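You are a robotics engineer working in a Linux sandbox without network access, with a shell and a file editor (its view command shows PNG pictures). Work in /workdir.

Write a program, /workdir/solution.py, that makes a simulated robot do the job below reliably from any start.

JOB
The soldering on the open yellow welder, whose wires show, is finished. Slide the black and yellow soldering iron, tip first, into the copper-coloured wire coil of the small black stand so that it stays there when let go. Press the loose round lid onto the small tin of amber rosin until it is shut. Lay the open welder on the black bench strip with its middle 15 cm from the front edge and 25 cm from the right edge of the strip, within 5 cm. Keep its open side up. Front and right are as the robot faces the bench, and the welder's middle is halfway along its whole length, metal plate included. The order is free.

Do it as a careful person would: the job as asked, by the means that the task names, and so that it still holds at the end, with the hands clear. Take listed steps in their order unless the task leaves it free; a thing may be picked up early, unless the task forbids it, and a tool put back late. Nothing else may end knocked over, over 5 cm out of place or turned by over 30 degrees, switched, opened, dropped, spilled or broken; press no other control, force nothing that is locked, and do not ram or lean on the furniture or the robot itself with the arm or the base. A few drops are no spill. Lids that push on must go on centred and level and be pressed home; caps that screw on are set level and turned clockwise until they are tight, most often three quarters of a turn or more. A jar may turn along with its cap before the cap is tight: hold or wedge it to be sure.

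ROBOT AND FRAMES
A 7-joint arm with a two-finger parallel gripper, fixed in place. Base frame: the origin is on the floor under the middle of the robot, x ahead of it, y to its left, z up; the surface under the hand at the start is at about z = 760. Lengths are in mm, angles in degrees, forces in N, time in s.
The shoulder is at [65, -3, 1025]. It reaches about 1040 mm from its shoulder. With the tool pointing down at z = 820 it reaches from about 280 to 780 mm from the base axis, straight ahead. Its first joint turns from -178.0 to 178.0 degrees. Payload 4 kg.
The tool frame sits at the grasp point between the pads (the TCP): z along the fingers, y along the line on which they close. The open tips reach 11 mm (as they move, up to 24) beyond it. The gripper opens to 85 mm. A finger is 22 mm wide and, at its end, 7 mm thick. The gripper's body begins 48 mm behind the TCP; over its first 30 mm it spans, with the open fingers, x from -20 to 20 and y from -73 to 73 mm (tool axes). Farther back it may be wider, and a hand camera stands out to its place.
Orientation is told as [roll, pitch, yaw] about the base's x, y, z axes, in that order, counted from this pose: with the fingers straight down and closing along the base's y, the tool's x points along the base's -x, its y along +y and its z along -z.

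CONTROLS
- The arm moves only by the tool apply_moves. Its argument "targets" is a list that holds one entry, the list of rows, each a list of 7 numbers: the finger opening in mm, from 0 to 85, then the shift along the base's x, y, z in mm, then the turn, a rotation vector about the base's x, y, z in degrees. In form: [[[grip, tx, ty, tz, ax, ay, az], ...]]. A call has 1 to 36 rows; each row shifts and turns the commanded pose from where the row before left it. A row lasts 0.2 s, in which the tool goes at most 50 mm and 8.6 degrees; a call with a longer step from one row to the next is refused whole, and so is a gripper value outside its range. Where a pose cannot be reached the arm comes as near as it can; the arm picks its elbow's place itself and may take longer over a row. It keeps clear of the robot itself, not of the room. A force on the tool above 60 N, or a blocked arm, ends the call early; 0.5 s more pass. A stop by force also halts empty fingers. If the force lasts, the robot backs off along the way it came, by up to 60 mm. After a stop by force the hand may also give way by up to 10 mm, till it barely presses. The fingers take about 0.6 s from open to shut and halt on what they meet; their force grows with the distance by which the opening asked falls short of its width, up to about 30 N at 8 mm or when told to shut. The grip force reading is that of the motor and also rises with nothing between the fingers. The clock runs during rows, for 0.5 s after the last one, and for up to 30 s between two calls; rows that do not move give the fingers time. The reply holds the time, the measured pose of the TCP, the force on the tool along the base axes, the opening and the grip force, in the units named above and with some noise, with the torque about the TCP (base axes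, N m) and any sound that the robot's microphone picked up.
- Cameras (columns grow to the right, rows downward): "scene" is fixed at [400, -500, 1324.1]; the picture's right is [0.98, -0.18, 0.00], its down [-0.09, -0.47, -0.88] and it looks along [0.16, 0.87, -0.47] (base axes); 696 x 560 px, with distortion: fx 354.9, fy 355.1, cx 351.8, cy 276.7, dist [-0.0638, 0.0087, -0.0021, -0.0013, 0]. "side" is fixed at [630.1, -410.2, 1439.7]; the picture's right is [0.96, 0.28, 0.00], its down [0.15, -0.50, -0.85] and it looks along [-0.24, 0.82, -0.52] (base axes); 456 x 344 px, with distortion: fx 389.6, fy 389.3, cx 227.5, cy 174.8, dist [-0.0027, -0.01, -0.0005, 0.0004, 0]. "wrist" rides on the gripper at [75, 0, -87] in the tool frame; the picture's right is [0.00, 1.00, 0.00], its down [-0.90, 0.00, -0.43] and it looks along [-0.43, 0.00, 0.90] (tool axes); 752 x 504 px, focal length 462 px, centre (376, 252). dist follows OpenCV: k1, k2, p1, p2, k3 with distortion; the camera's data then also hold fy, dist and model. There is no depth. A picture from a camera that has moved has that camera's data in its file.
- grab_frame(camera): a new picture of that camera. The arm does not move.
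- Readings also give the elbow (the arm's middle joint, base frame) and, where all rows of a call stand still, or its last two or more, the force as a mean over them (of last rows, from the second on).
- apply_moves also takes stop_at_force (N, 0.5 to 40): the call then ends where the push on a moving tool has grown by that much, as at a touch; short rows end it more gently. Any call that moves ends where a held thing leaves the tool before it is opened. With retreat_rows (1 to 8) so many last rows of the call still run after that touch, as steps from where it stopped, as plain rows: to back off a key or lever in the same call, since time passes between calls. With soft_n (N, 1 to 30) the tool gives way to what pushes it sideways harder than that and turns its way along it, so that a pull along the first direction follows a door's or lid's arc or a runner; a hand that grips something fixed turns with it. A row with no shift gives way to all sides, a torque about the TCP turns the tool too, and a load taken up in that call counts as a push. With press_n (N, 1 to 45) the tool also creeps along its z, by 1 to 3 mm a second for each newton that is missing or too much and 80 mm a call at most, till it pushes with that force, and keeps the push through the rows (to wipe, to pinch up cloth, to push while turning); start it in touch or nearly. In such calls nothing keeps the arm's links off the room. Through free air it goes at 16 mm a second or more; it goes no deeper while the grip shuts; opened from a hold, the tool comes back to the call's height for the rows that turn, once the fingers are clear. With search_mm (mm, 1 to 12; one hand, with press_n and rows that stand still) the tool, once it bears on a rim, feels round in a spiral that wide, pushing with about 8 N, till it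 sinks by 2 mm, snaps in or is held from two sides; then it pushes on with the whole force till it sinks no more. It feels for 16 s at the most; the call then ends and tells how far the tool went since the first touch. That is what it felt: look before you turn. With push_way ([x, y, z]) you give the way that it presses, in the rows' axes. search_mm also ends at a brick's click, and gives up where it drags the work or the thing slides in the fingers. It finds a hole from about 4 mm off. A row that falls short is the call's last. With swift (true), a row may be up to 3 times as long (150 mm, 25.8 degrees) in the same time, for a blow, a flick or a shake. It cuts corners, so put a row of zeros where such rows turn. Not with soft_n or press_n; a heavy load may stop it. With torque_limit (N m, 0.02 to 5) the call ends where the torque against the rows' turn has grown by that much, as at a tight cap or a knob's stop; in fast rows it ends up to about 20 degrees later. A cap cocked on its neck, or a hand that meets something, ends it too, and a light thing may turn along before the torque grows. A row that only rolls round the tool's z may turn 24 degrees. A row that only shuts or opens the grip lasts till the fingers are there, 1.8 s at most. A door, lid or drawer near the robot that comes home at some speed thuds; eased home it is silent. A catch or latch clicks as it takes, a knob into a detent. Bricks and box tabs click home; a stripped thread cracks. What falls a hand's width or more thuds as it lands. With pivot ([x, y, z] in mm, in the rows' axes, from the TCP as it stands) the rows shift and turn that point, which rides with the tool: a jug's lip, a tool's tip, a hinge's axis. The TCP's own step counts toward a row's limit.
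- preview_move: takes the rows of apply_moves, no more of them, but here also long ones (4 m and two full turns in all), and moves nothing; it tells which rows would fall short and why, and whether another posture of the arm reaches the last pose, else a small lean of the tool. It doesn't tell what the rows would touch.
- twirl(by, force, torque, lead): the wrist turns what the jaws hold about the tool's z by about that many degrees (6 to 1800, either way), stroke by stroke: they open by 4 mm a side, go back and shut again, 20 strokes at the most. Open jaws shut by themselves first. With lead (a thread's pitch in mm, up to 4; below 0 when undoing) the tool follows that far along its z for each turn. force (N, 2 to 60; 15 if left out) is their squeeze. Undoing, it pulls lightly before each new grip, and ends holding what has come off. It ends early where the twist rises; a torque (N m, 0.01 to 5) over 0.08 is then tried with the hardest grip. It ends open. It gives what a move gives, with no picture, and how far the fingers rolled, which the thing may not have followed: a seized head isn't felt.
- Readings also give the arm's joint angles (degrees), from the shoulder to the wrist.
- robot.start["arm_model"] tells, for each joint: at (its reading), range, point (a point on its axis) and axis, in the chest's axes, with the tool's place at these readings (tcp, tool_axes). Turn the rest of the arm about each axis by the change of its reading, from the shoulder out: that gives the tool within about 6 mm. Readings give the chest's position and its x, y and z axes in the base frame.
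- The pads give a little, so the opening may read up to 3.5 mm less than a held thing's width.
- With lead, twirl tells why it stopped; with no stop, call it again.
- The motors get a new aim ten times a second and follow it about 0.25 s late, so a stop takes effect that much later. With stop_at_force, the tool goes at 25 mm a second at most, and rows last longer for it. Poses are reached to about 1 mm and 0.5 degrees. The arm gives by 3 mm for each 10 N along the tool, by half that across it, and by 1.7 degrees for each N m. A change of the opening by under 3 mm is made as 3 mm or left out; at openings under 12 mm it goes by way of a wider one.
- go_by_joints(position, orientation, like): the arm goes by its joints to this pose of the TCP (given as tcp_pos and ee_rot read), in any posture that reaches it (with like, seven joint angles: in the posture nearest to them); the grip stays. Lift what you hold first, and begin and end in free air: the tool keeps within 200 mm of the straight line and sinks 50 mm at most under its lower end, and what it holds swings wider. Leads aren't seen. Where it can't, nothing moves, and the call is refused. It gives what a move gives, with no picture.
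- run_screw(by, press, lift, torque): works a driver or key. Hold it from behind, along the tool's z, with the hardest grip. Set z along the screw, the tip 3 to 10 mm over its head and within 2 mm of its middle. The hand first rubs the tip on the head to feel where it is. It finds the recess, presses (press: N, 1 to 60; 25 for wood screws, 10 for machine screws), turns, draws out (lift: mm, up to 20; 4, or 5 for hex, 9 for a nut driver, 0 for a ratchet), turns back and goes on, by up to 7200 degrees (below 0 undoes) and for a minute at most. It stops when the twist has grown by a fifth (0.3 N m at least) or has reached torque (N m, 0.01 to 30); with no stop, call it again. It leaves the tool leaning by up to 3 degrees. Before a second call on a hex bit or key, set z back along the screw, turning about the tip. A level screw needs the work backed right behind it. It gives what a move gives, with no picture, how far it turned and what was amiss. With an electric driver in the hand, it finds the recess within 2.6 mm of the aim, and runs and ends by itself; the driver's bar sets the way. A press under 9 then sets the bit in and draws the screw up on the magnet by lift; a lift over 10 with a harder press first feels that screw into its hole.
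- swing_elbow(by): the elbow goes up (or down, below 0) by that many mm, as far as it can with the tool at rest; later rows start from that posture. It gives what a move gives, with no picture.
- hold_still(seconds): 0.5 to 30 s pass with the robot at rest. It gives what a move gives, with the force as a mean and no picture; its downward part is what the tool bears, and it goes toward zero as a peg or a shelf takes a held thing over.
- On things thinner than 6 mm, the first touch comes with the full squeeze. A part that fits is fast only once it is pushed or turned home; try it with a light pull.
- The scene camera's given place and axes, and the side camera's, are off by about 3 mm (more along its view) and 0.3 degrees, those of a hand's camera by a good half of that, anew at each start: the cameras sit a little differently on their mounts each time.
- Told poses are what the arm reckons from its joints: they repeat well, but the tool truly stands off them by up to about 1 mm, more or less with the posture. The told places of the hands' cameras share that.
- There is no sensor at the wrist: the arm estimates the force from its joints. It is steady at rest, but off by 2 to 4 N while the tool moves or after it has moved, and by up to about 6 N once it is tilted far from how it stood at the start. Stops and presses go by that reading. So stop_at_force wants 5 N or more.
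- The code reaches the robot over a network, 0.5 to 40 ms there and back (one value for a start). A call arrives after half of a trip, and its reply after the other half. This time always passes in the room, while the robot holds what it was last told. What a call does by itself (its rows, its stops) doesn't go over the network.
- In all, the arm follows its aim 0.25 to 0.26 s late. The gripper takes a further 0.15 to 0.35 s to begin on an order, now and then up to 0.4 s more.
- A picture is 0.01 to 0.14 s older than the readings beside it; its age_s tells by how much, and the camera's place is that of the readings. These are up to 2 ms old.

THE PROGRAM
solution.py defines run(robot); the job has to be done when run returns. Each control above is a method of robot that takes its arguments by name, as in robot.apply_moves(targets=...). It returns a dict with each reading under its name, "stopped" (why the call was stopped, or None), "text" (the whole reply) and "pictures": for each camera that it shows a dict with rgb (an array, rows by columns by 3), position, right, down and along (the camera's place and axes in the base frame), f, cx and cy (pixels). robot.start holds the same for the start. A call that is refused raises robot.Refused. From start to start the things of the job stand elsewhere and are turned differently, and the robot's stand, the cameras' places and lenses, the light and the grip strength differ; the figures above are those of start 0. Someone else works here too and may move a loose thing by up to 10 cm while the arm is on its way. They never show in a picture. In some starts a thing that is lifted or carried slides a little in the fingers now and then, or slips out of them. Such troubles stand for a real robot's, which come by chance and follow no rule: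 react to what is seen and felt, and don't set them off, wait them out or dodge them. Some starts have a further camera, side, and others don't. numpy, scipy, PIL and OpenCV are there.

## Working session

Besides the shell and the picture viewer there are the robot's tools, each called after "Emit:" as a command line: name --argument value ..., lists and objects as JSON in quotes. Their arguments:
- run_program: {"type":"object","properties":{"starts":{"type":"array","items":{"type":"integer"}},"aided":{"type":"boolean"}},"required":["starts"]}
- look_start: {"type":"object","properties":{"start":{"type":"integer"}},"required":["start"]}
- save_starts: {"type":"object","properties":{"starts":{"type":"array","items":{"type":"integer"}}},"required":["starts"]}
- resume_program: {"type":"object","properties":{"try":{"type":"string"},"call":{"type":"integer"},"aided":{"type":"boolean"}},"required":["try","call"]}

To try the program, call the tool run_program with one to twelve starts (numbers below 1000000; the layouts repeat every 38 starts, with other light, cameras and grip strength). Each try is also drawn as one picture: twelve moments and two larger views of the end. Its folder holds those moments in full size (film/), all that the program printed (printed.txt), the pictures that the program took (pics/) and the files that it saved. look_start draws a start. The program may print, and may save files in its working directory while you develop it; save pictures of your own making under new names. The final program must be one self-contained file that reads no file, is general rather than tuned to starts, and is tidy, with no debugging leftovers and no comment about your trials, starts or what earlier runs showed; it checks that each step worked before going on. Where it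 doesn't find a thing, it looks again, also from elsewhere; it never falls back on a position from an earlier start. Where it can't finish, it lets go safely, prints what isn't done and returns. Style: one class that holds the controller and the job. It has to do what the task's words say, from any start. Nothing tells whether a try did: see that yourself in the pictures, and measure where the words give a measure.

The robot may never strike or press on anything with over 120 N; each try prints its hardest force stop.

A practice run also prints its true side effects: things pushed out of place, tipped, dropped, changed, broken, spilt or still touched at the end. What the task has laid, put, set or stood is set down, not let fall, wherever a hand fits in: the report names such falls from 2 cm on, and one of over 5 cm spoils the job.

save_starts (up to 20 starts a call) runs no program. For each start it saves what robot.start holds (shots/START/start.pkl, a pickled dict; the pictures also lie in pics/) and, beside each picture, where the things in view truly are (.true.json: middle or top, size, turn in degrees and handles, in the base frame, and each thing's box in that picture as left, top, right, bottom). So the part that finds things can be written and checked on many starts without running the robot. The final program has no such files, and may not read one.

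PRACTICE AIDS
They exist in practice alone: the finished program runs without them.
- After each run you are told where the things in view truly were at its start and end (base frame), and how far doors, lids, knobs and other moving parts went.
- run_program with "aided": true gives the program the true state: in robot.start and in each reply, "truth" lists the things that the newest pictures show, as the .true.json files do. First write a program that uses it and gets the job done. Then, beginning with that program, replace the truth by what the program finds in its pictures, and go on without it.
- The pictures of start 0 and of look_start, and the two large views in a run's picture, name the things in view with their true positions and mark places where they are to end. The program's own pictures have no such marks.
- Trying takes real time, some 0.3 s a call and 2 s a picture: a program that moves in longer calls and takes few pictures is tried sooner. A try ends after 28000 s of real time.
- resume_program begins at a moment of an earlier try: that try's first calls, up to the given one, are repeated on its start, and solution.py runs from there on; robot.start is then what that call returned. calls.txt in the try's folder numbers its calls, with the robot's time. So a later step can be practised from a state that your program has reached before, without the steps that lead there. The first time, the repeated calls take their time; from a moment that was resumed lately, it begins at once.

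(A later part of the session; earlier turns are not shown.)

Emit:
run_program --starts '[1,3,4,6,8,9]' --aided true

```text
start 1: the program ran to its end; ended at 107 s after 77 calls; force stops 0; side effects: none; picture: runs/005_start1/film.png
truly, at the start (base frame, mm): soldering iron middle [497.0, 325.0, 773.0], turned 54.0 degrees; iron stand coil top [354.0, 565.0, 795.0], turned -136.0 degrees; rosin tin middle [235.0, 470.0, 770.0], turned 150.0 degrees; open welder middle [681.0, 365.0, 786.0], turned -34.0 degrees; black bench strip top [223.0, 562.0, 760.0], turned -45.0 degrees; rosin tin lid middle [92.0, 615.0, 764.0], turned -45.0 degrees; iron stand middle [332.0, 545.0, 804.0], turned -45.0 degrees
truly, at the end (base frame, mm): soldering iron middle [356.0, 490.0, 773.0], turned 12.0 degrees; iron stand coil top [371.0, 590.0, 795.0], turned -139.0 degrees; rosin tin middle [239.0, 469.0, 770.0], turned 150.0 degrees; open welder middle [530.0, 272.0, 786.0], turned -34.0 degrees; black bench strip top [223.0, 562.0, 760.0], turned -45.0 degrees; stripped cord end middle [726.0, 277.0, 763.0], turned 162.0 degrees; cord tail middle [781.0, 268.0, 766.0]; strain relief middle [835.0, 263.0, 768.0], turned -6.0 degrees; long-nose pliers middle [552.0, 600.0, 766.0], turned 10.0 degrees; iron cord middle [670.0, 620.0, 1014.0]; iron stand middle [349.0, 570.0, 804.0], turned -48.0 degrees; long bolt middle [821.0, 439.0, 763.0], turned -154.0 degrees; long bolt middle [869.0, 294.0, 763.0], turned 64.0 degrees; pliers handle middle [523.0, 622.0, 766.0], turned to 0.0 degrees (shut 0.0, open 28.0); long bolt middle [837.0, 420.0, 763.0], turned -104.0 degrees; long bolt middle [842.0, 407.0, 763.0], turned 74.0 degrees
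truly, parts that move: pliers handle turns from 0 (shut) to 28 (open) degrees: 0 at the start, 0 to 0 on the way, 0 at the end
 -46.0 -> [349.0, 570.0, 804.0] -48.0 0 tcp [280.6 493.4 878.4]
80.1 in [280.6 493.4 878.4] err [-0.1 -0.8 -0.5] F [-0.7 -0.7 -1.2] w 19.9 40.8 soldering iron rel [25.3  0.1 36.5] z 842.0 yaw -54.0 tilt 55 
!! MOVED rosin tin [235.0, 470.0, 770.0] 150.0 -> [239.0, 469.0, 770.0] 150.0 0 tcp [280.6 493.4 878.6]
81.3 grip [280.6 493.4 878.6] err [-0.1 -0.8 -0.3] F [-0.9 -0.5 -0.2] w 50.4 0.0 soldering iron rel [ 51.5  54.8 105.8] z 773.0 yaw 13.0 tilt 92 
82.6 go [280.6 492.8 958.8] err [-0.1 -1.4 -0.1] F [-0.6 -0.1 -0.5] w 50.4 0.0  
83.9 look iron_left [272.4 485.2 967.3] err [-0.4 -1.3 -0.1] F [ 1.5 -1.7 -1.2] w 85.3 0.1  
    q [93.4, 27.3, 35.6, 92.2, -14.1, 52.0, -11.3]
86.3 go [470.  241.9 999.7] err [-0.5 -1.9 -0.3] F [ 0.2 -0.3 -1.4] w 85.3 0.1  
88.0 look welder [616.1 299.5 979.9] err [-0.4 -1.   0.4] F [ 0.2 -1.2 -0.8] w 85.3 0.1  
    q [43.2, 33.3, 31.9, 82.7, -36.7, 49.9, 45.5]
91.2 go [666.6 398.3 857.6] err [-2.2 -3.8  2.6] F [-0.6 -0.3  0.7] w 85.3 0.0  !! None {'out of reach, approached as far as the arm can': 'row 11 (row 11: joint 4 at its end (1 is at the shoulder); short by 5.0 mm and 2.0 degrees)'}
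    q [34.4, 77.5, 46.4, 2.2, -45.5, 100.2, -62.8]
93.1 go [668.3 401.9 784.9] err [-0.5 -0.2 -0.1] F [-0.   0.1  0.7] w 85.3 0.0  
94.8 grip [668.6 403.  786.7] err [-0.2  0.9  1.7] F [-1.   0.7  1.9] w 62.8 40.5 open welder rel [30.  28.4  0.3] z 786.0 yaw -34.0 tilt 7 
96.3 go [668.7 401.5 804.8] err [-0.1 -0.6 -0.2] F [-0.6  0.  -4.5] w 62.8 39.8 open welder rel [30.2 28.8  0.7] z 804.0 yaw -34.0 tilt 7 
99.3 go [517.5 312.5 805.3] err [-0.9 -0.2  0.3] F [-0.6  0.5 -3.6] w 62.8 40.3 open welder rel [30.4 28.7  0.2] z 805.0 yaw -34.0 tilt 7 
101.0 go [518.9 312.5 787.9] err [ 0.5 -0.2  2.9] F [-1.   1.8  0.5] w 62.4 40.1 open welder rel [31.  28.3  1.5] z 786.0 yaw -34.0 tilt 5 !! stopped in row 6: the force on the tool changed by as much as was asked; the commanded pose now lies on the row's line, as far along as the tool got {'stopped in row 6': "the force on the tool changed by as much as was asked; the commanded pose now lies on the row's line, as far along as the tool got"}
102.4 grip [519.  312.6 788.1] err [0.1 0.1 0.2] F [-1.5  1.1 -0.8] w 85.3 0.1 open welder rel [31.  28.4  1.7] z 786.0 yaw -34.0 tilt 5 
103.9 go [518.7 313.  888. ] err [-0.2  0.5  0.1] F [-0.3 -0.8 -0.5] w 85.3 0.0  
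106.8 look welder_end [502.2 246.4 983. ] err [ 0.4 -0.4  0.4] F [-0.5 -1.2 -2. ] w 85.3 0.1  
    q [48.8, 19.2, 31.9, 101.6, -25.7, 46.1, 40.7]

start 3: the program ran to its end; ended at 103 s after 77 calls; force stops 0; side effects: none; picture: runs/005_start3/film.png
truly, at the start (base frame, mm): soldering iron middle [481.0, -122.0, 773.0], turned 9.0 degrees; iron stand coil top [550.0, 149.0, 795.0], turned 179.0 degrees; rosin tin middle [451.0, 484.0, 770.0], turned 32.0 degrees; open welder middle [640.0, -224.0, 786.0], turned -79.0 degrees; black bench strip top [455.0, 240.0, 760.0], turned -90.0 degrees; stripped cord end middle [609.0, -318.0, 763.0], turned 117.0 degrees; insulation offcut middle [644.0, -300.0, 761.0], turned -78.0 degrees; cord tail middle [641.0, -363.0, 766.0]; solder wire middle [722.0, -163.0, 761.0], turned -90.0 degrees; strain relief middle [676.0, -405.0, 768.0], turned -51.0 degrees; iron cord middle [835.0, -125.0, 1037.0]; short screw middle [630.0, -5.0, 762.0], turned -70.0 degrees; housing screw middle [721.0, -97.0, 762.0], turned 40.0 degrees; short screw middle [750.0, -119.0, 762.0], turned -73.0 degrees; long bolt middle [722.0, -407.0, 763.0], turned 19.0 degrees; long bolt middle [791.0, -271.0, 763.0], turned 161.0 degrees
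truly, at the end (base frame, mm): soldering iron middle [432.0, -92.0, 773.0], turned -21.0 degrees; iron stand coil top [550.0, 149.0, 795.0], turned 179.0 degrees; rosin tin middle [451.0, 484.0, 770.0], turned 32.0 degrees; open welder middle [469.0, -182.0, 786.0], turned -77.0 degrees; black bench strip top [455.0, 240.0, 760.0], turned -90.0 degrees; stripped cord end middle [609.0, -318.0, 763.0], turned 117.0 degrees; cord tail middle [641.0, -363.0, 766.0]; iron cord middle [783.0, -102.0, 1042.0]; strain relief middle [676.0, -405.0, 768.0], turned -51.0 degrees; iron stand middle [520.0, 150.0, 804.0], turned -90.0 degrees; long-nose pliers middle [714.0, 33.0, 766.0], turned -35.0 degrees; long bolt middle [791.0, -271.0, 763.0], turned 161.0 degrees; long bolt middle [722.0, -407.0, 763.0], turned 19.0 degrees; pliers handle middle [710.0, 70.0, 766.0], turned to -0.0 degrees (shut 0.0, open 28.0); long bolt middle [789.0, -296.0, 763.0], turned -149.0 degrees; long bolt middle [751.0, -390.0, 763.0], turned -167.0 degrees
truly, parts that move: pliers handle turns from 0 (shut) to 28 (open) degrees: 0 at the start, 0 to 0 on the way, -0 at the end
100.1 261.5 146.5] z 773.0 yaw 19.0 tilt 92 
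73.7 in [418.4 150.8 898. ] err [ 0.9 -0.5 -0. ] F [ 1.  -0.2 -0.2] w 0.0 24.3 soldering iron rel [ 65.9 261.  124.4] z 773.0 yaw 19.0 tilt 92 
76.2 in [448.4 149.6 878.1] err [ 0.8 -1.2 -0.3] F [-0.4  1.9  0.1] w 0.0 25.0 soldering iron rel [ 35.9 260.3 104.6] z 773.0 yaw 19.0 tilt 92 
77.6 grip [448.8 150.4 878.3] err [ 1.2 -0.4 -0.1] F [-0.8  1.9  0.4] w 50.3 0.0 soldering iron rel [ 35.5 261.1 104.8] z 773.0 yaw 19.0 tilt 92 
78.9 go [448.1 150.  958.5] err [ 0.5 -0.8  0.1] F [0.2 2.  1.3] w 50.3 0.1  
80.2 look iron_left [437.8 150.3 967.2] err [ 0.7 -0.7 -0.2] F [-2.   1.6  0.5] w 85.3 0.0  
    q [9.1, 11.6, -20.5, 111.9, 15.4, 46.2, -39.4]
82.7 go [ 405.6 -160.8  999.7] err [ 0.6 -0.8 -0.3] F [-2.3  1.9  2.2] w 85.3 0.1  
84.4 look welder [ 549.5 -224.9  979.4] err [ 0.7 -0.9 -0.1] F [-0.4  2.8  1.6] w 85.3 0.0  
    q [-32.1, 21.0, 0.3, 99.0, -20.6, 40.2, 45.7]
87.8 go [ 658.2 -188.9  855.2] err [0.6 0.2 0.2] F [-1.9  1.6  2. ] w 85.3 0.1  
    q [-6.5, 54.2, 26.4, 59.2, -22.3, 71.2, -46.7]
89.7 go [ 658.7 -189.4  785.3] err [ 1.1 -0.3  0.3] F [-0.5  1.6  1.2] w 85.3 0.1  
91.5 grip [ 659.3 -188.4  786.2] err [1.7 0.7 1.2] F [-0.5  3.1  2.3] w 62.9 29.7 open welder rel [29.8 28.8  0.1] z 786.0 yaw -79.0 tilt 7 
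93.1 go [ 658.5 -189.7  804.9] err [ 0.9 -0.6 -0.1] F [-2.4  2.1 -1.9] w 62.9 29.7 open welder rel [29.6 28.9  0.8] z 804.0 yaw -79.0 tilt 7 
!! MOVED soldering iron [480.0, -111.0, 773.0] 19.0 -> [433.0, -93.0, 773.0] -20.0 92 tcp [ 488.4 -145.5  805.2]
95.8 go [ 488.4 -145.5  805.2] err [ 0.8 -0.4  0.2] F [ 0.5  0.1 -1.1] w 62.9 29.5 open welder rel [28.8 28.6  0.1] z 805.0 yaw -79.0 tilt 7 
97.4 go [ 488.9 -145.4  790.8] err [ 1.3 -0.3  5.8] F [-2.9  0.8 -1.1] w 61.9 27.5 open welder rel [31.3 27.6  3.5] z 787.0 yaw -77.0 tilt 1 !! stopped in row 5: the force on the tool changed by as much as was asked; the commanded pose now lies on the row's line, as far along as the tool got {'stopped in row 5': "the force on the tool changed by as much as was asked; the commanded pose now lies on the row's line, as far along as the tool got"}
98.7 grip [ 488.9 -145.4  790.9] err [0.  0.  0.1] F [-3.3  0.7 -0.7] w 85.3 0.1 open welder rel [31.2 27.6  4.6] z 786.0 yaw -77.0 tilt 1 
100.2 go [ 488.8 -144.7  890.5] err [-0.1  0.7 -0.3] F [0.3 0.6 2.6] w 85.3 0.2  
103.2 look welder_end [ 429.1 -180.8  982.5] err [-0.2 -0.8 -0.1] F [-0.4  1.6  1.4] w 85.3 0.0  
    q [-29.0, 7.3, 6.6, 115.3, -18.5, 42.4, 47.3]

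start 4: the program ran to its end; ended at 104 s after 77 calls; force stops 0; side effects: none; picture: runs/005_start4/film.png
truly, at the start (base frame, mm): soldering iron middle [531.0, -122.0, 773.0], turned 9.0 degrees; iron stand coil top [600.0, 149.0, 795.0], turned 179.0 degrees; rosin tin middle [584.0, 435.0, 770.0], turned 99.0 degrees; open welder middle [690.0, -224.0, 786.0], turned -79.0 degrees; black bench strip top [505.0, 240.0, 760.0], turned -90.0 degrees; rosin tin lid middle [450.0, 370.0, 764.0], turned -90.0 degrees; iron stand middle [570.0, 150.0, 804.0], turned -90.0 degrees; heater plate middle [698.0, 241.0, 771.0], turned -92.0 degrees; heater plate middle [766.0, 223.0, 771.0], turned -91.0 degrees
truly, at the end (base frame, mm): soldering iron middle [526.0, 151.0, 840.0], turned -95.0 degrees; iron stand coil top [600.0, 149.0, 795.0], turned 179.0 degrees; rosin tin middle [589.0, 439.0, 770.0], turned 99.0 degrees; open welder middle [515.0, -181.0, 786.0], turned -79.0 degrees; black bench strip top [505.0, 240.0, 760.0], turned -90.0 degrees; stripped cord end middle [659.0, -318.0, 763.0], turned 117.0 degrees; cord tail middle [691.0, -363.0, 766.0]; iron cord middle [822.0, 4.0, 1059.0]; strain relief middle [726.0, -405.0, 768.0], turned -51.0 degrees; iron stand middle [570.0, 150.0, 804.0], turned -90.0 degrees; long-nose pliers middle [764.0, 33.0, 766.0], turned -35.0 degrees; long bolt middle [841.0, -271.0, 763.0], turned 161.0 degrees; pliers handle middle [760.0, 70.0, 766.0], turned to -0.0 degrees (shut 0.0, open 28.0); long bolt middle [772.0, -407.0, 763.0], turned 19.0 degrees; long bolt middle [801.0, -390.0, 763.0], turned -167.0 degrees; long bolt middle [759.0, -449.0, 763.0], turned -130.0 degrees
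truly, parts that move: pliers handle turns from 0 (shut) to 28 (open) degrees: 0 at the start, 0 to 0 on the way, -0 at the end
 z 807.0 yaw 9.0 tilt 92 
65.4 go [ 537.8 -162.7  890.6] err [ 0.2  0.8 -0.4] F [ 0.4 -0.8 -1.8] w 20.3 34.8 soldering iron rel [26.1 -0.4 34.7] z 877.0 yaw 9.0 tilt 92 
69.3 go [412.3 153.5 932.6] err [-0.9  1.2 -0.7] F [-0.1 -0.1 -2.8] w 20.3 35.2 soldering iron rel [25.8 -0.1 34.6] z 898.0 yaw -96.0 tilt 57 
71.5 in [433.7 153.5 918.6] err [-0.4  1.6 -1. ] F [ 0.5 -0.1 -5.3] w 20.3 35.2 soldering iron rel [25.4 -0.1 34.6] z 884.0 yaw -96.0 tilt 57 
74.1 in [467.6 152.3 897.1] err [-0.1  1.  -0.8] F [-0.5  0.6 -4. ] w 20.3 34.7 soldering iron rel [25.5 -0.3 34.1] z 863.0 yaw -96.0 tilt 57 
76.7 in [497.6 151.5 877.3] err [-0.3  0.7 -0.9] F [ 0.1  1.8 -2.7] w 20.3 34.7 soldering iron rel [25.5 -0.1 34.3] z 843.0 yaw -96.0 tilt 58 
78.0 grip [497.7 151.5 877.5] err [-0.2  0.7 -0.7] F [-0.1  1.6 -1.5] w 49.7 0.0 soldering iron rel [28.4 -0.2 37.5] z 840.0 yaw -95.0 tilt 60 
79.4 go [498.  151.3 957.4] err [ 0.1  0.5 -0.8] F [-0.   1.  -0.8] w 49.7 0.1  
80.7 look iron_left [486.9 152.4 966.5] err [-0.2  1.4 -0.9] F [-2.1  0.6 -0.4] w 85.0 0.0  
    q [61.4, 20.2, 50.6, 106.3, -16.0, 48.1, -6.3]
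83.1 go [ 454.9 -159.8  999.2] err [-0.1  0.2 -0.8] F [-0.7 -0.2 -1.4] w 85.0 0.0  
84.8 look welder [ 598.8 -222.8  978.9] err [ 0.   1.2 -0.6] F [-0.2  1.4 -1.3] w 85.0 0.0  
    q [2.0, 31.5, 48.1, 92.0, -48.5, 54.2, 62.9]
88.0 go [ 707.3 -187.4  854.6] err [-0.3  1.7 -0.4] F [-0.2  1.2 -0.2] w 85.0 0.0  
    q [-0.2, 67.1, 58.2, 43.1, -52.0, 87.5, -41.4]
90.0 go [ 707.3 -188.1  784.5] err [-0.3  1.  -0.5] F [-0.8 -0.1 -0.9] w 85.0 0.0  
91.6 grip [ 708.1 -187.   786. ] err [0.5 2.1 1. ] F [-0.1  0.9 -0.4] w 64.8 34.6 open welder rel [31.2 29.7 -0.4] z 786.0 yaw -80.0 tilt 7 
93.1 go [ 707.8 -187.5  804.3] err [ 0.2  1.6 -0.7] F [ 0.2 -0.1 -4.7] w 64.8 34.3 open welder rel [30.5 30.3 -0.6] z 805.0 yaw -80.0 tilt 7 
95.9 go [ 536.8 -144.   804. ] err [-0.8  1.1 -1. ] F [ 0.5 -0.3 -3.8] w 64.8 34.0 open welder rel [31.2 29.5 -1. ] z 805.0 yaw -80.0 tilt 7 
97.7 go [ 537.2 -143.7  785.6] err [-0.4  1.4  0.6] F [-0.7 -1.  -1.6] w 64.8 33.6 open welder rel [30.5 29.7 -0.5] z 786.0 yaw -79.0 tilt 7 
99.0 grip [ 537.3 -143.8  784.6] err [-0.3  1.3 -0.4] F [-0.5 -0.7 -0.6] w 85.0 0.0 open welder rel [31.3 30.  -1.5] z 786.0 yaw -79.0 tilt 7 
100.6 go [ 537.2 -144.   884.7] err [-0.4  1.1 -0.3] F [-1.2  1.1 -1.3] w 85.0 0.0  
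103.5 look welder_end [ 479.7 -179.1  982.3] err [ 0.4  0.9 -0.3] F [-1.5 -0.1 -1.8] w 85.0 0.0  
    q [13.4, 17.0, 55.1, 109.7, -35.4, 49.6, 59.3]

start 6: the program ran to its end; ended at 98 s after 77 calls; force stops 0; side effects: none; picture: runs/005_start6/film.png
truly, at the start (base frame, mm): soldering iron middle [391.0, 290.0, 773.0], turned 54.0 degrees; iron stand coil top [248.0, 530.0, 795.0], turned -136.0 degrees; rosin tin middle [117.0, 643.0, 770.0], turned -90.0 degrees; open welder middle [575.0, 330.0, 786.0], turned -34.0 degrees; black bench strip top [117.0, 527.0, 760.0], turned -45.0 degrees; short screw middle [414.0, 477.0, 762.0], turned -25.0 degrees; solder wire middle [590.0, 431.0, 761.0], turned -45.0 degrees; iron cord middle [643.0, 538.0, 1037.0]; stripped cord end middle [620.0, 241.0, 763.0], turned 162.0 degrees; housing screw middle [543.0, 476.0, 762.0], turned 85.0 degrees; housing screw middle [532.0, 492.0, 762.0], turned 42.0 degrees; short screw middle [514.0, 502.0, 762.0], turned -49.0 degrees; short screw middle [579.0, 482.0, 762.0], turned -28.0 degrees; cord tail middle [675.0, 232.0, 766.0]; long-nose pliers middle [446.0, 564.0, 766.0], turned 10.0 degrees; nut middle [693.0, 414.0, 761.0], turned -149.0 degrees
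truly, at the end (base frame, mm): soldering iron middle [342.0, 271.0, 773.0], turned 38.0 degrees; iron stand coil top [248.0, 530.0, 795.0], turned -136.0 degrees; rosin tin middle [117.0, 650.0, 770.0], turned -90.0 degrees; open welder middle [426.0, 239.0, 787.0], turned -32.0 degrees; black bench strip top [117.0, 527.0, 760.0], turned -45.0 degrees; stripped cord end middle [620.0, 241.0, 763.0], turned 162.0 degrees; cord tail middle [675.0, 232.0, 766.0]; iron cord middle [594.0, 519.0, 1044.0]; strain relief middle [729.0, 227.0, 768.0], turned -6.0 degrees; iron stand middle [226.0, 509.0, 804.0], turned -45.0 degrees; long-nose pliers middle [446.0, 564.0, 766.0], turned 10.0 degrees; long bolt middle [763.0, 258.0, 763.0], turned 64.0 degrees; pliers handle middle [417.0, 587.0, 766.0], turned to -0.0 degrees (shut 0.0, open 28.0); long bolt middle [732.0, 384.0, 763.0], turned -104.0 degrees; long bolt middle [736.0, 371.0, 763.0], turned 74.0 degrees; long bolt middle [771.0, 291.0, 763.0], turned -122.0 degrees
truly, parts that move: pliers handle turns from 0 (shut) to 28 (open) degrees: 0 at the start, 0 to 0 on the way, -0 at the end
2.0 soldering iron rel [102.3 265.7 147.8] z 773.0 yaw 63.0 tilt 92 
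68.8 in [152.  437.4 897.9] err [-0.5 -0.4 -0.1] F [ 0.4 -1.8 -0.4] w 0.0 32.5 soldering iron rel [ 68.8 265.5 126.1] z 773.0 yaw 63.0 tilt 92 
71.3 in [173.7 458.2 877.8] err [-0.5 -0.6 -0.6] F [ 0.3 -0.5  1. ] w 0.0 31.8 soldering iron rel [ 38.8 265.3 105.9] z 773.0 yaw 63.0 tilt 92 
72.6 grip [173.9 458.5 877.7] err [-0.3 -0.3 -0.7] F [ 0.6 -0.6  1.1] w 49.5 0.0 soldering iron rel [ 38.9 265.7 105. ] z 773.0 yaw 63.0 tilt 92 
74.0 go [173.7 457.8 957.9] err [-0.5 -1.  -0.5] F [ 0.8 -2.1  1. ] w 49.5 0.0  
75.3 look iron_left [166.2 450.7 966.8] err [-0.6 -0.8 -0.6] F [ 1.  -1.6 -0.2] w 85.0 0.1  
    q [93.3, 18.1, 14.4, 102.3, 4.9, 49.0, -39.0]
78.1 go [ 363.8  207.9 1000. ] err [-0.7 -0.9  0. ] F [ 0.7 -2.3 -0.3] w 85.0 0.0  
79.8 look welder [509.8 265.2 979.6] err [-0.7 -0.3  0.1] F [ 0.8 -2.3  0.8] w 85.0 0.0  
    q [47.1, 18.9, 28.5, 104.5, -30.5, 39.2, 44.1]
82.9 go [562.6 366.2 855.1] err [-0.2 -0.9  0.1] F [-1.1 -0.2  0.3] w 85.0 0.0  
    q [54.6, 57.1, 45.3, 61.5, -38.3, 75.2, -46.2]
84.8 go [562.3 366.5 785.1] err [-0.5 -0.6  0.1] F [-0.4 -1.   1.1] w 85.0 0.1  
86.5 grip [562.6 367.4 786.6] err [-0.2  0.3  1.6] F [0.  0.2 3.3] w 62.8 39.4 open welder rel [30.3 28.7  0.5] z 786.0 yaw -34.0 tilt 7 
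88.0 go [563.  365.8 805.1] err [ 0.2 -1.3  0.1] F [-0.2  0.3 -4.3] w 62.8 39.0 open welder rel [29.5 28.5  1. ] z 804.0 yaw -34.0 tilt 7 
!! MOVED soldering iron [386.0, 293.0, 773.0] 63.0 -> [341.0, 269.0, 773.0] 36.0 92 tcp [411.8 276.9 804.8]
90.7 go [411.8 276.9 804.8] err [-0.6 -0.8 -0.2] F [ 1.2  0.3 -3. ] w 62.0 37.7 open welder rel [30.  27.2 -1.2] z 806.0 yaw -32.0 tilt 11 
92.3 go [412.9 277.1 789.3] err [ 0.5 -0.6  4.3] F [ 0.5 -0.6 -0.9] w 62.0 37.0 open welder rel [30.9 26.8  0.1] z 789.0 yaw -32.0 tilt 8 !! stopped in row 5: the force on the tool changed by as much as was asked; the commanded pose now lies on the row's line, as far along as the tool got {'stopped in row 5': "the force on the tool changed by as much as was asked; the commanded pose now lies on the row's line, as far along as the tool got"}
93.4 grip [413.  277.1 789.2] err [ 0.1  0.  -0.1] F [ 0.7 -1.4 -0.3] w 85.0 0.1 open welder rel [31.2 25.5  1.7] z 787.0 yaw -32.0 tilt 7 
94.9 go [412.9 276.8 888.8] err [ 0.  -0.3 -0.5] F [ 0.3 -1.3 -0.3] w 85.0 0.0  
97.8 look welder_end [396.4 212.4 981.9] err [ 0.6  0.6 -0.7] F [-0.7 -1.3 -0.5] w 85.0 0.0  
    q [64.4, 4.4, 40.2, 119.6, -15.7, 39.4, 31.1]

start 8: the program ran to its end; ended at 101 s after 77 calls; force stops 0; side effects: none; picture: runs/005_start8/film.png
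truly, at the start (base frame, mm): soldering iron middle [532.0, 290.0, 773.0], turned 54.0 degrees; iron stand coil top [389.0, 530.0, 795.0], turned -136.0 degrees; rosin tin middle [186.0, 680.0, 770.0], turned -143.0 degrees; open welder middle [717.0, 330.0, 786.0], turned -34.0 degrees; black bench strip top [258.0, 527.0, 760.0], turned -45.0 degrees; rosin tin lid middle [127.0, 580.0, 764.0], turned -45.0 degrees
truly, at the end (base frame, mm): soldering iron middle [506.0, 258.0, 773.0], turned 70.0 degrees; iron stand coil top [389.0, 530.0, 795.0], turned -136.0 degrees; rosin tin middle [187.0, 684.0, 770.0], turned -143.0 degrees; open welder middle [717.0, 330.0, 786.0], turned -34.0 degrees; black bench strip top [258.0, 527.0, 760.0], turned -45.0 degrees; stripped cord end middle [761.0, 242.0, 763.0], turned 162.0 degrees; cord tail middle [816.0, 233.0, 766.0]; solder wire middle [731.0, 431.0, 761.0], turned -45.0 degrees; strain relief middle [871.0, 227.0, 768.0], turned -6.0 degrees; iron stand middle [367.0, 509.0, 804.0], turned -45.0 degrees; long-nose pliers middle [587.0, 564.0, 766.0], turned 10.0 degrees; iron cord middle [779.0, 539.0, 1038.0]; long bolt middle [857.0, 404.0, 763.0], turned -154.0 degrees; long bolt middle [905.0, 259.0, 763.0], turned 64.0 degrees; pliers handle middle [558.0, 587.0, 766.0], turned to 0.0 degrees (shut 0.0, open 28.0); long bolt middle [873.0, 385.0, 763.0], turned -104.0 degrees
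truly, parts that move: pliers handle turns from 0 (shut) to 28 (open) degrees: 0 at the start, 0 to 0 on the way, 0 at the end
.0  
78.4 look iron_left [306.6 449.9 966.9] err [-1.2 -1.6 -0.5] F [-0.4  1.1  0.8] w 85.1 0.1  
    q [92.5, 26.3, 42.2, 95.7, -19.1, 51.6, -1.2]
80.8 go [504.5 207.  999.5] err [-1.  -1.8 -0.5] F [ 0.3 -0.2  0.5] w 85.1 0.1  
82.5 look welder [651.1 264.5 979. ] err [-1.4 -1.  -0.5] F [-0.6  0.1  0.2] w 85.1 0.0  
    q [39.0, 36.6, 35.5, 78.3, -41.8, 54.7, 52.1]
85.8 go [699.3 356.5 864.6] err [ -5.5 -10.6   9.6] F [-1.5 -0.7  1.6] w 85.1 0.1  !! None {'out of reach, approached as far as the arm can': 'row 11 (row 11: joint 4 at its end (1 is at the shoulder); short by 14.0 mm and 6.0 degrees)'}
    q [30.6, 76.9, 54.8, 2.5, -53.7, 99.4, -54.4]
87.9 go [700.3 361.9 817.8] err [-4.5 -5.2 32.8] F [-0.5  1.  -0.2] w 85.1 0.0  !! None {'out of reach, approached as far as the arm can': 'row 4 (row 4: joint 4 at its end (1 is at the shoulder); short by 7.0 mm and 1.0 degrees)'}
90.2 grip [700.2 361.9 819.1] err [-0.1  0.   1.3] F [-1.   0.1  0.6] w 0.0 28.4 open welder rel [30.  18.7 33.4] z 786.0 yaw -33.0 tilt 7 
91.0 go [700.2 362.2 819. ] err [-4.6 -4.9 14. ] F [-2.7 -2.7  5.2] w 0.0 24.7 open welder rel [30.3 18.6 33.4] z 786.0 yaw -33.0 tilt 7 !! None {'out of reach, approached as far as the arm can': 'row 1 (row 1: joint 4 at its end (1 is at the shoulder); short by 4.0 mm and 1.0 degrees)'}
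!! MOVED soldering iron [551.0, 305.0, 773.0] 52.0 -> [517.0, 276.0, 773.0] 69.0 92 tcp [553.6 278.4 800.2]
94.1 go [553.6 278.4 800.2] err [ 0.2  0.7 -4.8] F [-0.3  0.9 -0.1] w 0.0 27.9 open welder rel [ 111.6 -130.1   13.6] z 786.0 yaw -34.0 tilt 7 
95.4 go [554.3 278.6 798.3] err [ 0.9  0.9 13.3] F [-1.   0.3 -0.5] w 0.0 28.4 open welder rel [ 111.3 -129.4   12.4] z 786.0 yaw -34.0 tilt 7 !! stopped in row 4: the force on the tool changed by as much as was asked; the commanded pose now lies on the row's line, as far along as the tool got {'stopped in row 4': "the force on the tool changed by as much as was asked; the commanded pose now lies on the row's line, as far along as the tool got"}
!! MOVED soldering iron [518.0, 276.0, 773.0] 69.0 -> [506.0, 259.0, 773.0] 70.0 92 tcp [553.8 278.2 798.2]
96.9 grip [553.8 278.2 798.2] err [-0.5 -0.4 -0.1] F [-0.8 -0.5 -0.6] w 85.1 0.0 open welder rel [ 110.5 -130.8   12. ] z 786.0 yaw -34.0 tilt 7 
98.5 go [553.4 278.2 898.3] err [-0.9 -0.4  0. ] F [-1.3 -0.1  0.8] w 85.1 0.1  
101.4 look welder_end [536.  211.  982.4] err [-0.8 -0.8 -0.2] F [-0.6  0.   1.1] w 85.1 0.1  
    q [61.7, 30.0, 64.7, 99.3, -48.1, 59.0, 63.9]

start 9: the program ran to its end; ended at 100 s after 77 calls; force stops 0; side effects: none; picture: runs/005_start9/film.png
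truly, at the start (base frame, mm): soldering iron middle [497.0, 255.0, 773.0], turned 54.0 degrees; iron stand coil top [354.0, 495.0, 795.0], turned -136.0 degrees; rosin tin middle [271.0, 368.0, 770.0], turned 20.0 degrees; open welder middle [681.0, 294.0, 786.0], turned -34.0 degrees; black bench strip top [223.0, 492.0, 760.0], turned -45.0 degrees; short screw middle [520.0, 442.0, 762.0], turned -25.0 degrees
truly, at the end (base frame, mm): soldering iron middle [300.0, 443.0, 840.0], turned -50.0 degrees; iron stand coil top [353.0, 495.0, 795.0], turned -136.0 degrees; rosin tin middle [272.0, 369.0, 770.0], turned 20.0 degrees; open welder middle [528.0, 203.0, 786.0], turned -34.0 degrees; black bench strip top [223.0, 492.0, 760.0], turned -45.0 degrees; stripped cord end middle [726.0, 206.0, 763.0], turned 162.0 degrees; cord tail middle [781.0, 197.0, 766.0]; rosin tin lid middle [272.0, 369.0, 779.0], turned -45.0 degrees; iron cord middle [614.0, 549.0, 1060.0]; strain relief middle [835.0, 192.0, 768.0], turned -6.0 degrees; iron stand middle [332.0, 474.0, 804.0], turned -45.0 degrees; long-nose pliers middle [552.0, 529.0, 766.0], turned 10.0 degrees; pliers handle middle [523.0, 551.0, 766.0], turned to -0.0 degrees (shut 0.0, open 28.0); long bolt middle [837.0, 349.0, 763.0], turned -104.0 degrees; long bolt middle [842.0, 336.0, 763.0], turned 74.0 degrees
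truly, parts that move: pliers handle turns from 0 (shut) to 28 (open) degrees: 0 at the start, 0 to 0 on the way, -0 at the end; driver bit turns from 0 (shut) to 360 (open) degrees: -0 at the start, -0 to -0 on the way, -0 at the end
 w 20.4 34.2 soldering iron rel [26.2 -0.7 34.9] z 807.0 yaw 55.0 tilt 92 
62.4 go [529.8 230.4 889.6] err [-1.2  0.1 -1.4] F [ 1.3 -1.1 -2. ] w 20.4 33.3 soldering iron rel [26.  -0.5 34.7] z 876.0 yaw 55.0 tilt 92 
66.1 go [219.9 365.8 933.4] err [-0.1  0.2 -0.4] F [ 1.4 -0.2 -0.9] w 20.4 33.4 soldering iron rel [25.7 -0.3 34.4] z 899.0 yaw -50.0 tilt 57 
68.1 in [234.9 380.6 919.5] err [-0.2  0.4 -0.7] F [ 1.6 -0.4 -0.5] w 20.4 33.9 soldering iron rel [25.9 -0.5 34.5] z 885.0 yaw -50.0 tilt 57 
70.8 in [258.9 404.2 898.2] err [-0.3  0.7 -0.2] F [ 1.3 -0.9 -2.3] w 20.4 33.9 soldering iron rel [25.4 -0.  34.2] z 864.0 yaw -50.0 tilt 57 
73.3 in [280.7 424.8 878.3] err [-0.2  0.4 -0.5] F [ 1.5 -0.9 -0.4] w 20.4 33.8 soldering iron rel [25.8 -0.3 34.3] z 844.0 yaw -51.0 tilt 57 
74.4 grip [280.5 425.  878.4] err [-0.4  0.6 -0.4] F [ 1.1 -1.   0.7] w 49.6 0.0 soldering iron rel [26.5  0.7 38.4] z 840.0 yaw -50.0 tilt 60 
75.7 go [280.5 424.8 958.8] err [-0.4  0.4  0. ] F [ 1.3 -0.8  1. ] w 49.6 0.1  
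77.0 look iron_left [272.4 417.  967.4] err [-0.4  0.5 -0. ] F [ 1.9 -0.3 -0.8] w 85.3 0.0  
    q [54.7, 18.5, -15.1, 102.1, 13.9, 48.2, -32.6]
79.4 go [469.5 173.9 999.7] err [-1.   0.1 -0.3] F [ 1.4 -1.8  0. ] w 85.3 0.0  
81.1 look welder [616.2 230.1 979.2] err [-0.3  0.6 -0.3] F [ 1.6 -1.1  0.9] w 85.3 0.2  
    q [10.7, 28.9, -8.8, 86.6, -10.3, 43.2, 34.0]
84.2 go [668. 331. 855.] err [-0.8 -0.1  0. ] F [ 1.6 -1.2  0.5] w 85.3 0.1  
    q [32.7, 65.0, 17.3, 32.6, -15.6, 83.8, -55.3]
86.1 go [667.8 331.1 785. ] err [-1.  0.  0.] F [2.1 0.6 0.3] w 85.3 0.1  
87.9 grip [668.2 332.6 787.1] err [-0.6  1.5  2.1] F [3.  2.4 1.5] w 62.8 33.3 open welder rel [29.7 29.4  0.9] z 786.0 yaw -34.0 tilt 7 
89.5 go [668.7 331.3 804.9] err [-0.1  0.2 -0.1] F [ 2.  -0.7 -2.9] w 62.8 33.7 open welder rel [29.9 28.9  0.8] z 804.0 yaw -34.0 tilt 7 
92.2 go [518.3 243.1 805.2] err [-0.1  0.4  0.2] F [ 1.9 -0.7 -2.2] w 62.8 33.3 open welder rel [29.4 29.   1.2] z 804.0 yaw -34.0 tilt 7 
93.9 go [518.6 243.2 787. ] err [0.2 0.5 2. ] F [ 0.8 -1.5  1.2] w 62.8 33.7 open welder rel [30.  28.7  0.9] z 786.0 yaw -34.0 tilt 7 
95.7 grip [518.6 243.2 787.1] err [0.2 0.5 2.1] F [ 1.5 -1.1  0.5] w 85.3 0.1 open welder rel [29.2 29.2  1. ] z 786.0 yaw -34.0 tilt 7 
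97.2 go [518.  243.  884.9] err [-0.4  0.3 -0.1] F [ 1.3 -0.3  1.4] w 85.3 0.0  
100.1 look welder_end [500.8 176.9 983.2] err [-1.   0.1  0.6] F [ 1.9 -0.5  1.6] w 85.3 0.1  
    q [12.6, 15.1, -3.5, 104.9, -12.5, 43.4, 37.2]
```

```bash
cd /workdir; f(){ sed -E -e 's/ err \[[^]]*\]//' -e 's/(soldering iron|rosin tin lid) rel/rel/' -e 's/the force on the tool changed.*/FORCE/' -e 's/ +/ /g' | cut -c1-200; }; echo 1; grep -E 'lid|iron rel|MOVED' runs/005_start1/printed.txt | f; for s in 3 6 8; do echo $s; grep -E 'iron rel' runs/005_start$s/printed.txt | head -3| f; done; for s in 3 4 6 8 9; do echo $s; grep -E 'MOVED rosin|lid down|press|touch' runs/005_start$s/printed.txt | f; done
```

```text
1
17.8 look lid [ 82.4 590.9 882.9] F [ 0. -0.8 0.1] w 85.3 0.1 
24.1 grip [ 91.3 614.2 778.3] F [-0.8 0.5 -1.3] w 65.5 41.1 rel [ 0.6 -0.5 14.3] z 764.0 yaw -45.0 tilt 0 
25.4 go [ 91.2 614.6 815.5] F [-1.1 -0.7 -1.6] w 18.5 2.5 rel [ 2.1 -0.9 51.5] z 764.0 yaw -47.0 tilt 0 !! stopped in row 4: the held thing left the tool; the commanded pose is now the measured one {'
28.8 go [215.3 419.1 815.6] F [-0.7 0.1 -0.2] w 0.0 33.2 rel [ 142.7 -184.9 52.2] z 764.0 yaw -47.0 tilt 0 
32.5 go [358.8 271.9 802.2] F [-0.3 1.1 -1.1] w 0.0 32.3 rel [ 231.3 -370.4 39.3] z 764.0 yaw -47.0 tilt 0 
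34.1 still [358.9 272.1 802.4] F [-0.2 1.2 -1.1] w 0.0 32.7 rel [ 231.1 -370.4 39.5] z 764.0 yaw -47.0 tilt 0 
37.0 lid down [358.5 272.3 788. ] F [ 0.9 -0.7 -0.2] w 0.0 32.8 rel [ 231.1 -370. 25. ] z 764.0 yaw -47.0 tilt 0 
39.2 press [359. 272.5 784. ] F [-2. -1.4 13.3] w 0.0 33.2 rel [ 230.7 -370.4 21. ] z 764.0 yaw -47.0 tilt 0 
41.1 grip [359.1 272.6 783.6] F [ 0.4 -0.6 0.1] w 80.4 0.1 rel [ 230.6 -370.5 20.2] z 764.0 yaw -47.0 tilt 0 
42.2 go [358.5 272.1 807.7] F [ 0.5 -0.2 -0.4] w 80.4 0.1 rel [ 231.3 -370.1 44.3] z 764.0 yaw -47.0 tilt 0 
43.4 go [359.4 272. 829.9] F [-0.7 -0.8 -0.7] w 80.4 0.1 rel [ 227.9 -372.9 66.6] z 764.0 yaw -47.0 tilt 0 
45.0 grip [359.4 272. 829.8] F [-0.8 -0.8 -1. ] w 0.0 31.3 rel [ 227.9 -372.9 66.5] z 764.0 yaw -47.0 tilt 0 
48.1 touch [359.5 272.2 797.6] F [-0.2 -0. 0.3] w 0.0 31.0 rel [ 227.6 -373. 34.3] z 764.0 yaw -47.0 tilt 0 
51.0 press [360.1 272.2 784. ] F [-5.3 -4.8 31.9] w 0.0 30.7 rel [ 227.4 -373.6 20.4] z 764.0 yaw -47.0 tilt 0 
{'name': 'rosin tin lid', 'centre': [91.0, 617.0, 764.0], 'size': [66.0, 65.0, 8.0], 'yaw': -47.0, 'tilt': 0, 'foot_top_z': [760.0, 768.0]} {'name': 'rosin tin', 'centre': [235.0, 470.0, 770.0], 'size
52.5 go [359.6 272. 864.1] F [ 0. -0.4 -0.4] w 0.0 31.3 rel [ 227.8 -373. 100.8] z 764.0 yaw -47.0 tilt 0 
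65.9 grip [530. 299.9 785.9] F [ 0.6 -1.1 2. ] w 20.4 40.6 rel [26.6 -0.5 34.6] z 773.0 yaw 55.0 tilt 92 
67.2 go [530.4 299.5 820.5] F [ 1. -1.1 -1.9] w 20.4 41.1 rel [26.7 -0.4 35.4] z 807.0 yaw 54.0 tilt 92 
68.8 go [530.3 299.9 890.5] F [ 0.7 -0.7 -1.9] w 20.4 40.1 rel [26.4 -0.1 33.9] z 878.0 yaw 54.0 tilt 92 
72.6 go [219.6 434.2 933.7] F [-0.3 -0.9 -1.6] w 19.9 41.1 rel [24.8 -0.7 36.8] z 897.0 yaw -54.0 tilt 54 
!! MOVED iron stand [332.0, 545.0, 804.0] -45.0 -> [338.0, 551.0, 804.0] -45.0 0 tcp [234.9 448.6 919.8]
74.8 in [234.9 448.6 919.8] F [-2.1 -1.7 -0.3] w 19.9 40.5 rel [25. 0.1 35.9] z 884.0 yaw -54.0 tilt 55 
!! MOVED iron stand [338.0, 551.0, 804.0] -45.0 -> [350.0, 565.0, 804.0] -46.0 0 tcp [258.9 471.9 897.9]
77.5 in [258.9 471.9 897.9] F [-1.1 -0.4 -0.7] w 19.9 41.3 rel [25.5 -0.4 36. ] z 862.0 yaw -54.0 tilt 55 
!! MOVED iron stand [350.0, 565.0, 804.0] -46.0 -> [349.0, 570.0, 804.0] -48.0 0 tcp [280.6 493.4 878.4]
80.1 in [280.6 493.4 878.4] F [-0.7 -0.7 -1.2] w 19.9 40.8 rel [25.3 0.1 36.5] z 842.0 yaw -54.0 tilt 55 
!! MOVED rosin tin [235.0, 470.0, 770.0] 150.0 -> [239.0, 469.0, 770.0] 150.0 0 tcp [280.6 493.4 878.6]
81.3 grip [280.6 493.4 878.6] F [-0.9 -0.5 -0.2] w 50.4 0.0 rel [ 51.5 54.8 105.8] z 773.0 yaw 13.0 tilt 92 
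3
62.4 grip [ 487.9 -163.1 786. ] F [-1. -0.7 6. ] w 20.4 30.2 rel [26.7 -0.5 34.5] z 773.0 yaw 10.0 tilt 92 
63.8 go [ 488. -162.8 819.5] F [-1.2 0.8 1.8] w 20.4 29.6 rel [27.6 -0.4 34.5] z 807.0 yaw 10.0 tilt 92 
65.1 go [ 488.2 -162.6 890. ] F [-1. 1.1 1.8] w 0.0 24.4 rel [-20.1 1.3 125. ] z 776.0 yaw 17.0 tilt 88 !! stopped in row 5: the held thing left the tool; the commanded pose is now the measured one {'
6
57.9 grip [425.7 266.3 786.1] F [ 1.8 0.9 -0.1] w 19.9 39.6 rel [26.8 0. 34.6] z 773.0 yaw 54.0 tilt 92 
59.2 go [425. 266.1 820.3] F [ 1.9 0.4 -2.4] w 19.9 39.9 rel [27. 0. 35.] z 807.0 yaw 54.0 tilt 92 
60.4 go [425.2 265.6 890.2] F [ 0.4 0.6 -1.5] w 0.0 32.2 rel [-26.7 0.6 124.2] z 773.0 yaw 63.0 tilt 91 !! stopped in row 5: the held thing left the tool; the commanded pose is now the measured one {'
8
60.5 grip [565.3 264.6 786.1] F [-0.8 -1.9 1.4] w 20.5 34.6 rel [26.5 0.4 34.3] z 773.0 yaw 54.0 tilt 92 
61.8 go [566.2 265.2 820.7] F [-1.3 0. 0.5] w 0.0 26.6 rel [ 2.1 23.4 59.5] z 773.0 yaw 52.0 tilt 92 !! stopped in row 4: the held thing left the tool; the commanded pose is now the measured one {'sto
63.4 go [565.6 264.7 891. ] F [-0.4 -0.4 2.6] w 0.0 26.1 rel [-38.1 24.1 117.2] z 773.0 yaw 52.0 tilt 92 
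3
33.6 lid down [459.3 545.2 787.7] F [1. 1.9 3. ] w 0.0 23.6 rel [-160.9 63.5 23.4] z 764.0 yaw -80.0 tilt 0 
35.8 press [459.4 545.1 783.8] F [-1.8 -0.6 12. ] w 0.0 23.2 rel [-160.9 63.4 19.5] z 764.0 yaw -80.0 tilt 0 
44.8 touch [460. 545.5 797.9] F [0.1 1.7 1. ] w 0.0 23.3 rel [-161.5 63.5 33.9] z 764.0 yaw -80.0 tilt 0 
47.8 press [459.6 545.3 783.8] F [-6.9 -9.2 27.9] w 0.0 23.2 rel [-161.1 63.6 19.6] z 764.0 yaw -80.0 tilt 0 
4
34.9 lid down [585.6 435.2 795.1] F [-1.1 -0.5 -0.9] w 64.8 35.0 rel [-0.6 -0.2 15.1] z 780.0 yaw -90.0 tilt 0 !! stopped in row 10: FORCE
37.0 press [586.5 435.9 794.2] F [-4.5 -3.6 12.4] w 64.8 35.3 rel [-0.4 -0.4 15.2] z 779.0 yaw -90.0 tilt 0 !! None {'heard': 'snap'}
45.1 touch [584. 434.7 807.8] F [0.1 2.4 2.4] w 0.0 24.5 rel [ 2.4 0.3 28.8] z 779.0 yaw -90.0 tilt 0 !! stopped in row 10: FORCE
!! MOVED rosin tin [586.0, 436.0, 770.0] 99.0 -> [590.0, 439.0, 770.0] 99.0 0 tcp [587.7 437.7 807.2]
48.0 press [587.7 437.7 807.2] F [-8. -4.2 34.4] w 0.0 24.8 rel [ 2.1 0.5 28.2] z 779.0 yaw -90.0 tilt 0 
6
31.5 lid down [116.7 644.4 797.8] F [ 0.4 -2. 0.8] w 64.7 39.2 rel [-0.5 -0.7 13.8] z 784.0 yaw -45.0 tilt 0 !! stopped in row 7: FORCE
33.6 press [116.9 646.3 793.9] F [ 0.1 -6.1 11.1] w 64.7 39.9 rel [-0.5 0.1 13.9] z 780.0 yaw -45.0 tilt 0 
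41.6 touch [116.9 643.7 808.1] F [-0.9 0.2 1. ] w 0.0 29.7 rel [ 2.3 -0.1 28.1] z 780.0 yaw -45.0 tilt 0 !! stopped in row 10: FORCE
!! MOVED rosin tin [117.0, 646.0, 770.0] -90.0 -> [117.0, 651.0, 770.0] -90.0 0 tcp [117. 648.9 806.2]
44.5 press [117. 648.9 806.2] F [ -0.4 -10.4 34. ] w 0.0 29.8 rel [ 1.8 -0.2 27.2] z 779.0 yaw -45.0 tilt 0 !! None {'heard': 'snap'}
8
33.5 lid down [186.8 678.7 794.6] F [-1.8 0.5 -1.1] w 64.6 34.7 rel [ 1.1 -1. 14.6] z 780.0 yaw -45.0 tilt 0 !! stopped in row 10: FORCE
35.7 press [187.1 679.8 794.3] F [-1.4 -3.5 12.6] w 64.6 35.1 rel [ 1.1 -0.3 14.3] z 780.0 yaw -45.0 tilt 0 
43.5 touch [186.7 679.7 808. ] F [-1.5 1.5 2.8] w 0.0 24.8 rel [ 1.1 -0.9 28. ] z 780.0 yaw -45.0 tilt 0 !! stopped in row 10: FORCE
!! MOVED rosin tin [186.0, 681.0, 770.0] -143.0 -> [187.0, 684.0, 770.0] -143.0 0 tcp [187.3 682.3 806.5]
46.4 press [187.3 682.3 806.5] F [-2.5 -9. 34.4] w 0.0 24.7 rel [ 1.2 -0.7 27.5] z 779.0 yaw -45.0 tilt 0 !! None {'heard': 'snap'}
9
33.2 lid down [271.3 368.4 795.1] F [2.2 0.3 0.7] w 64.9 33.5 rel [-0.5 -0.1 15.1] z 780.0 yaw -45.0 tilt 0 !! stopped in row 7: FORCE
35.3 press [271.7 368.6 794.9] F [ 1.2 -1.8 14.6] w 64.9 34.2 rel [-0.4 0.5 14.9] z 780.0 yaw -45.0 tilt 0 
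43.0 touch [271. 367.2 808.1] F [1.5 0. 0.9] w 0.0 24.0 rel [ 0.6 -0.3 28.1] z 780.0 yaw -45.0 tilt 0 !! stopped in row 10: FORCE
45.9 press [271. 367.9 806.4] F [-3. -8.4 38.5] w 0.0 24.3 rel [ 1.3 0.3 27.4] z 779.0 yaw -45.0 tilt 0 !! None {'heard': 'snap'}
```

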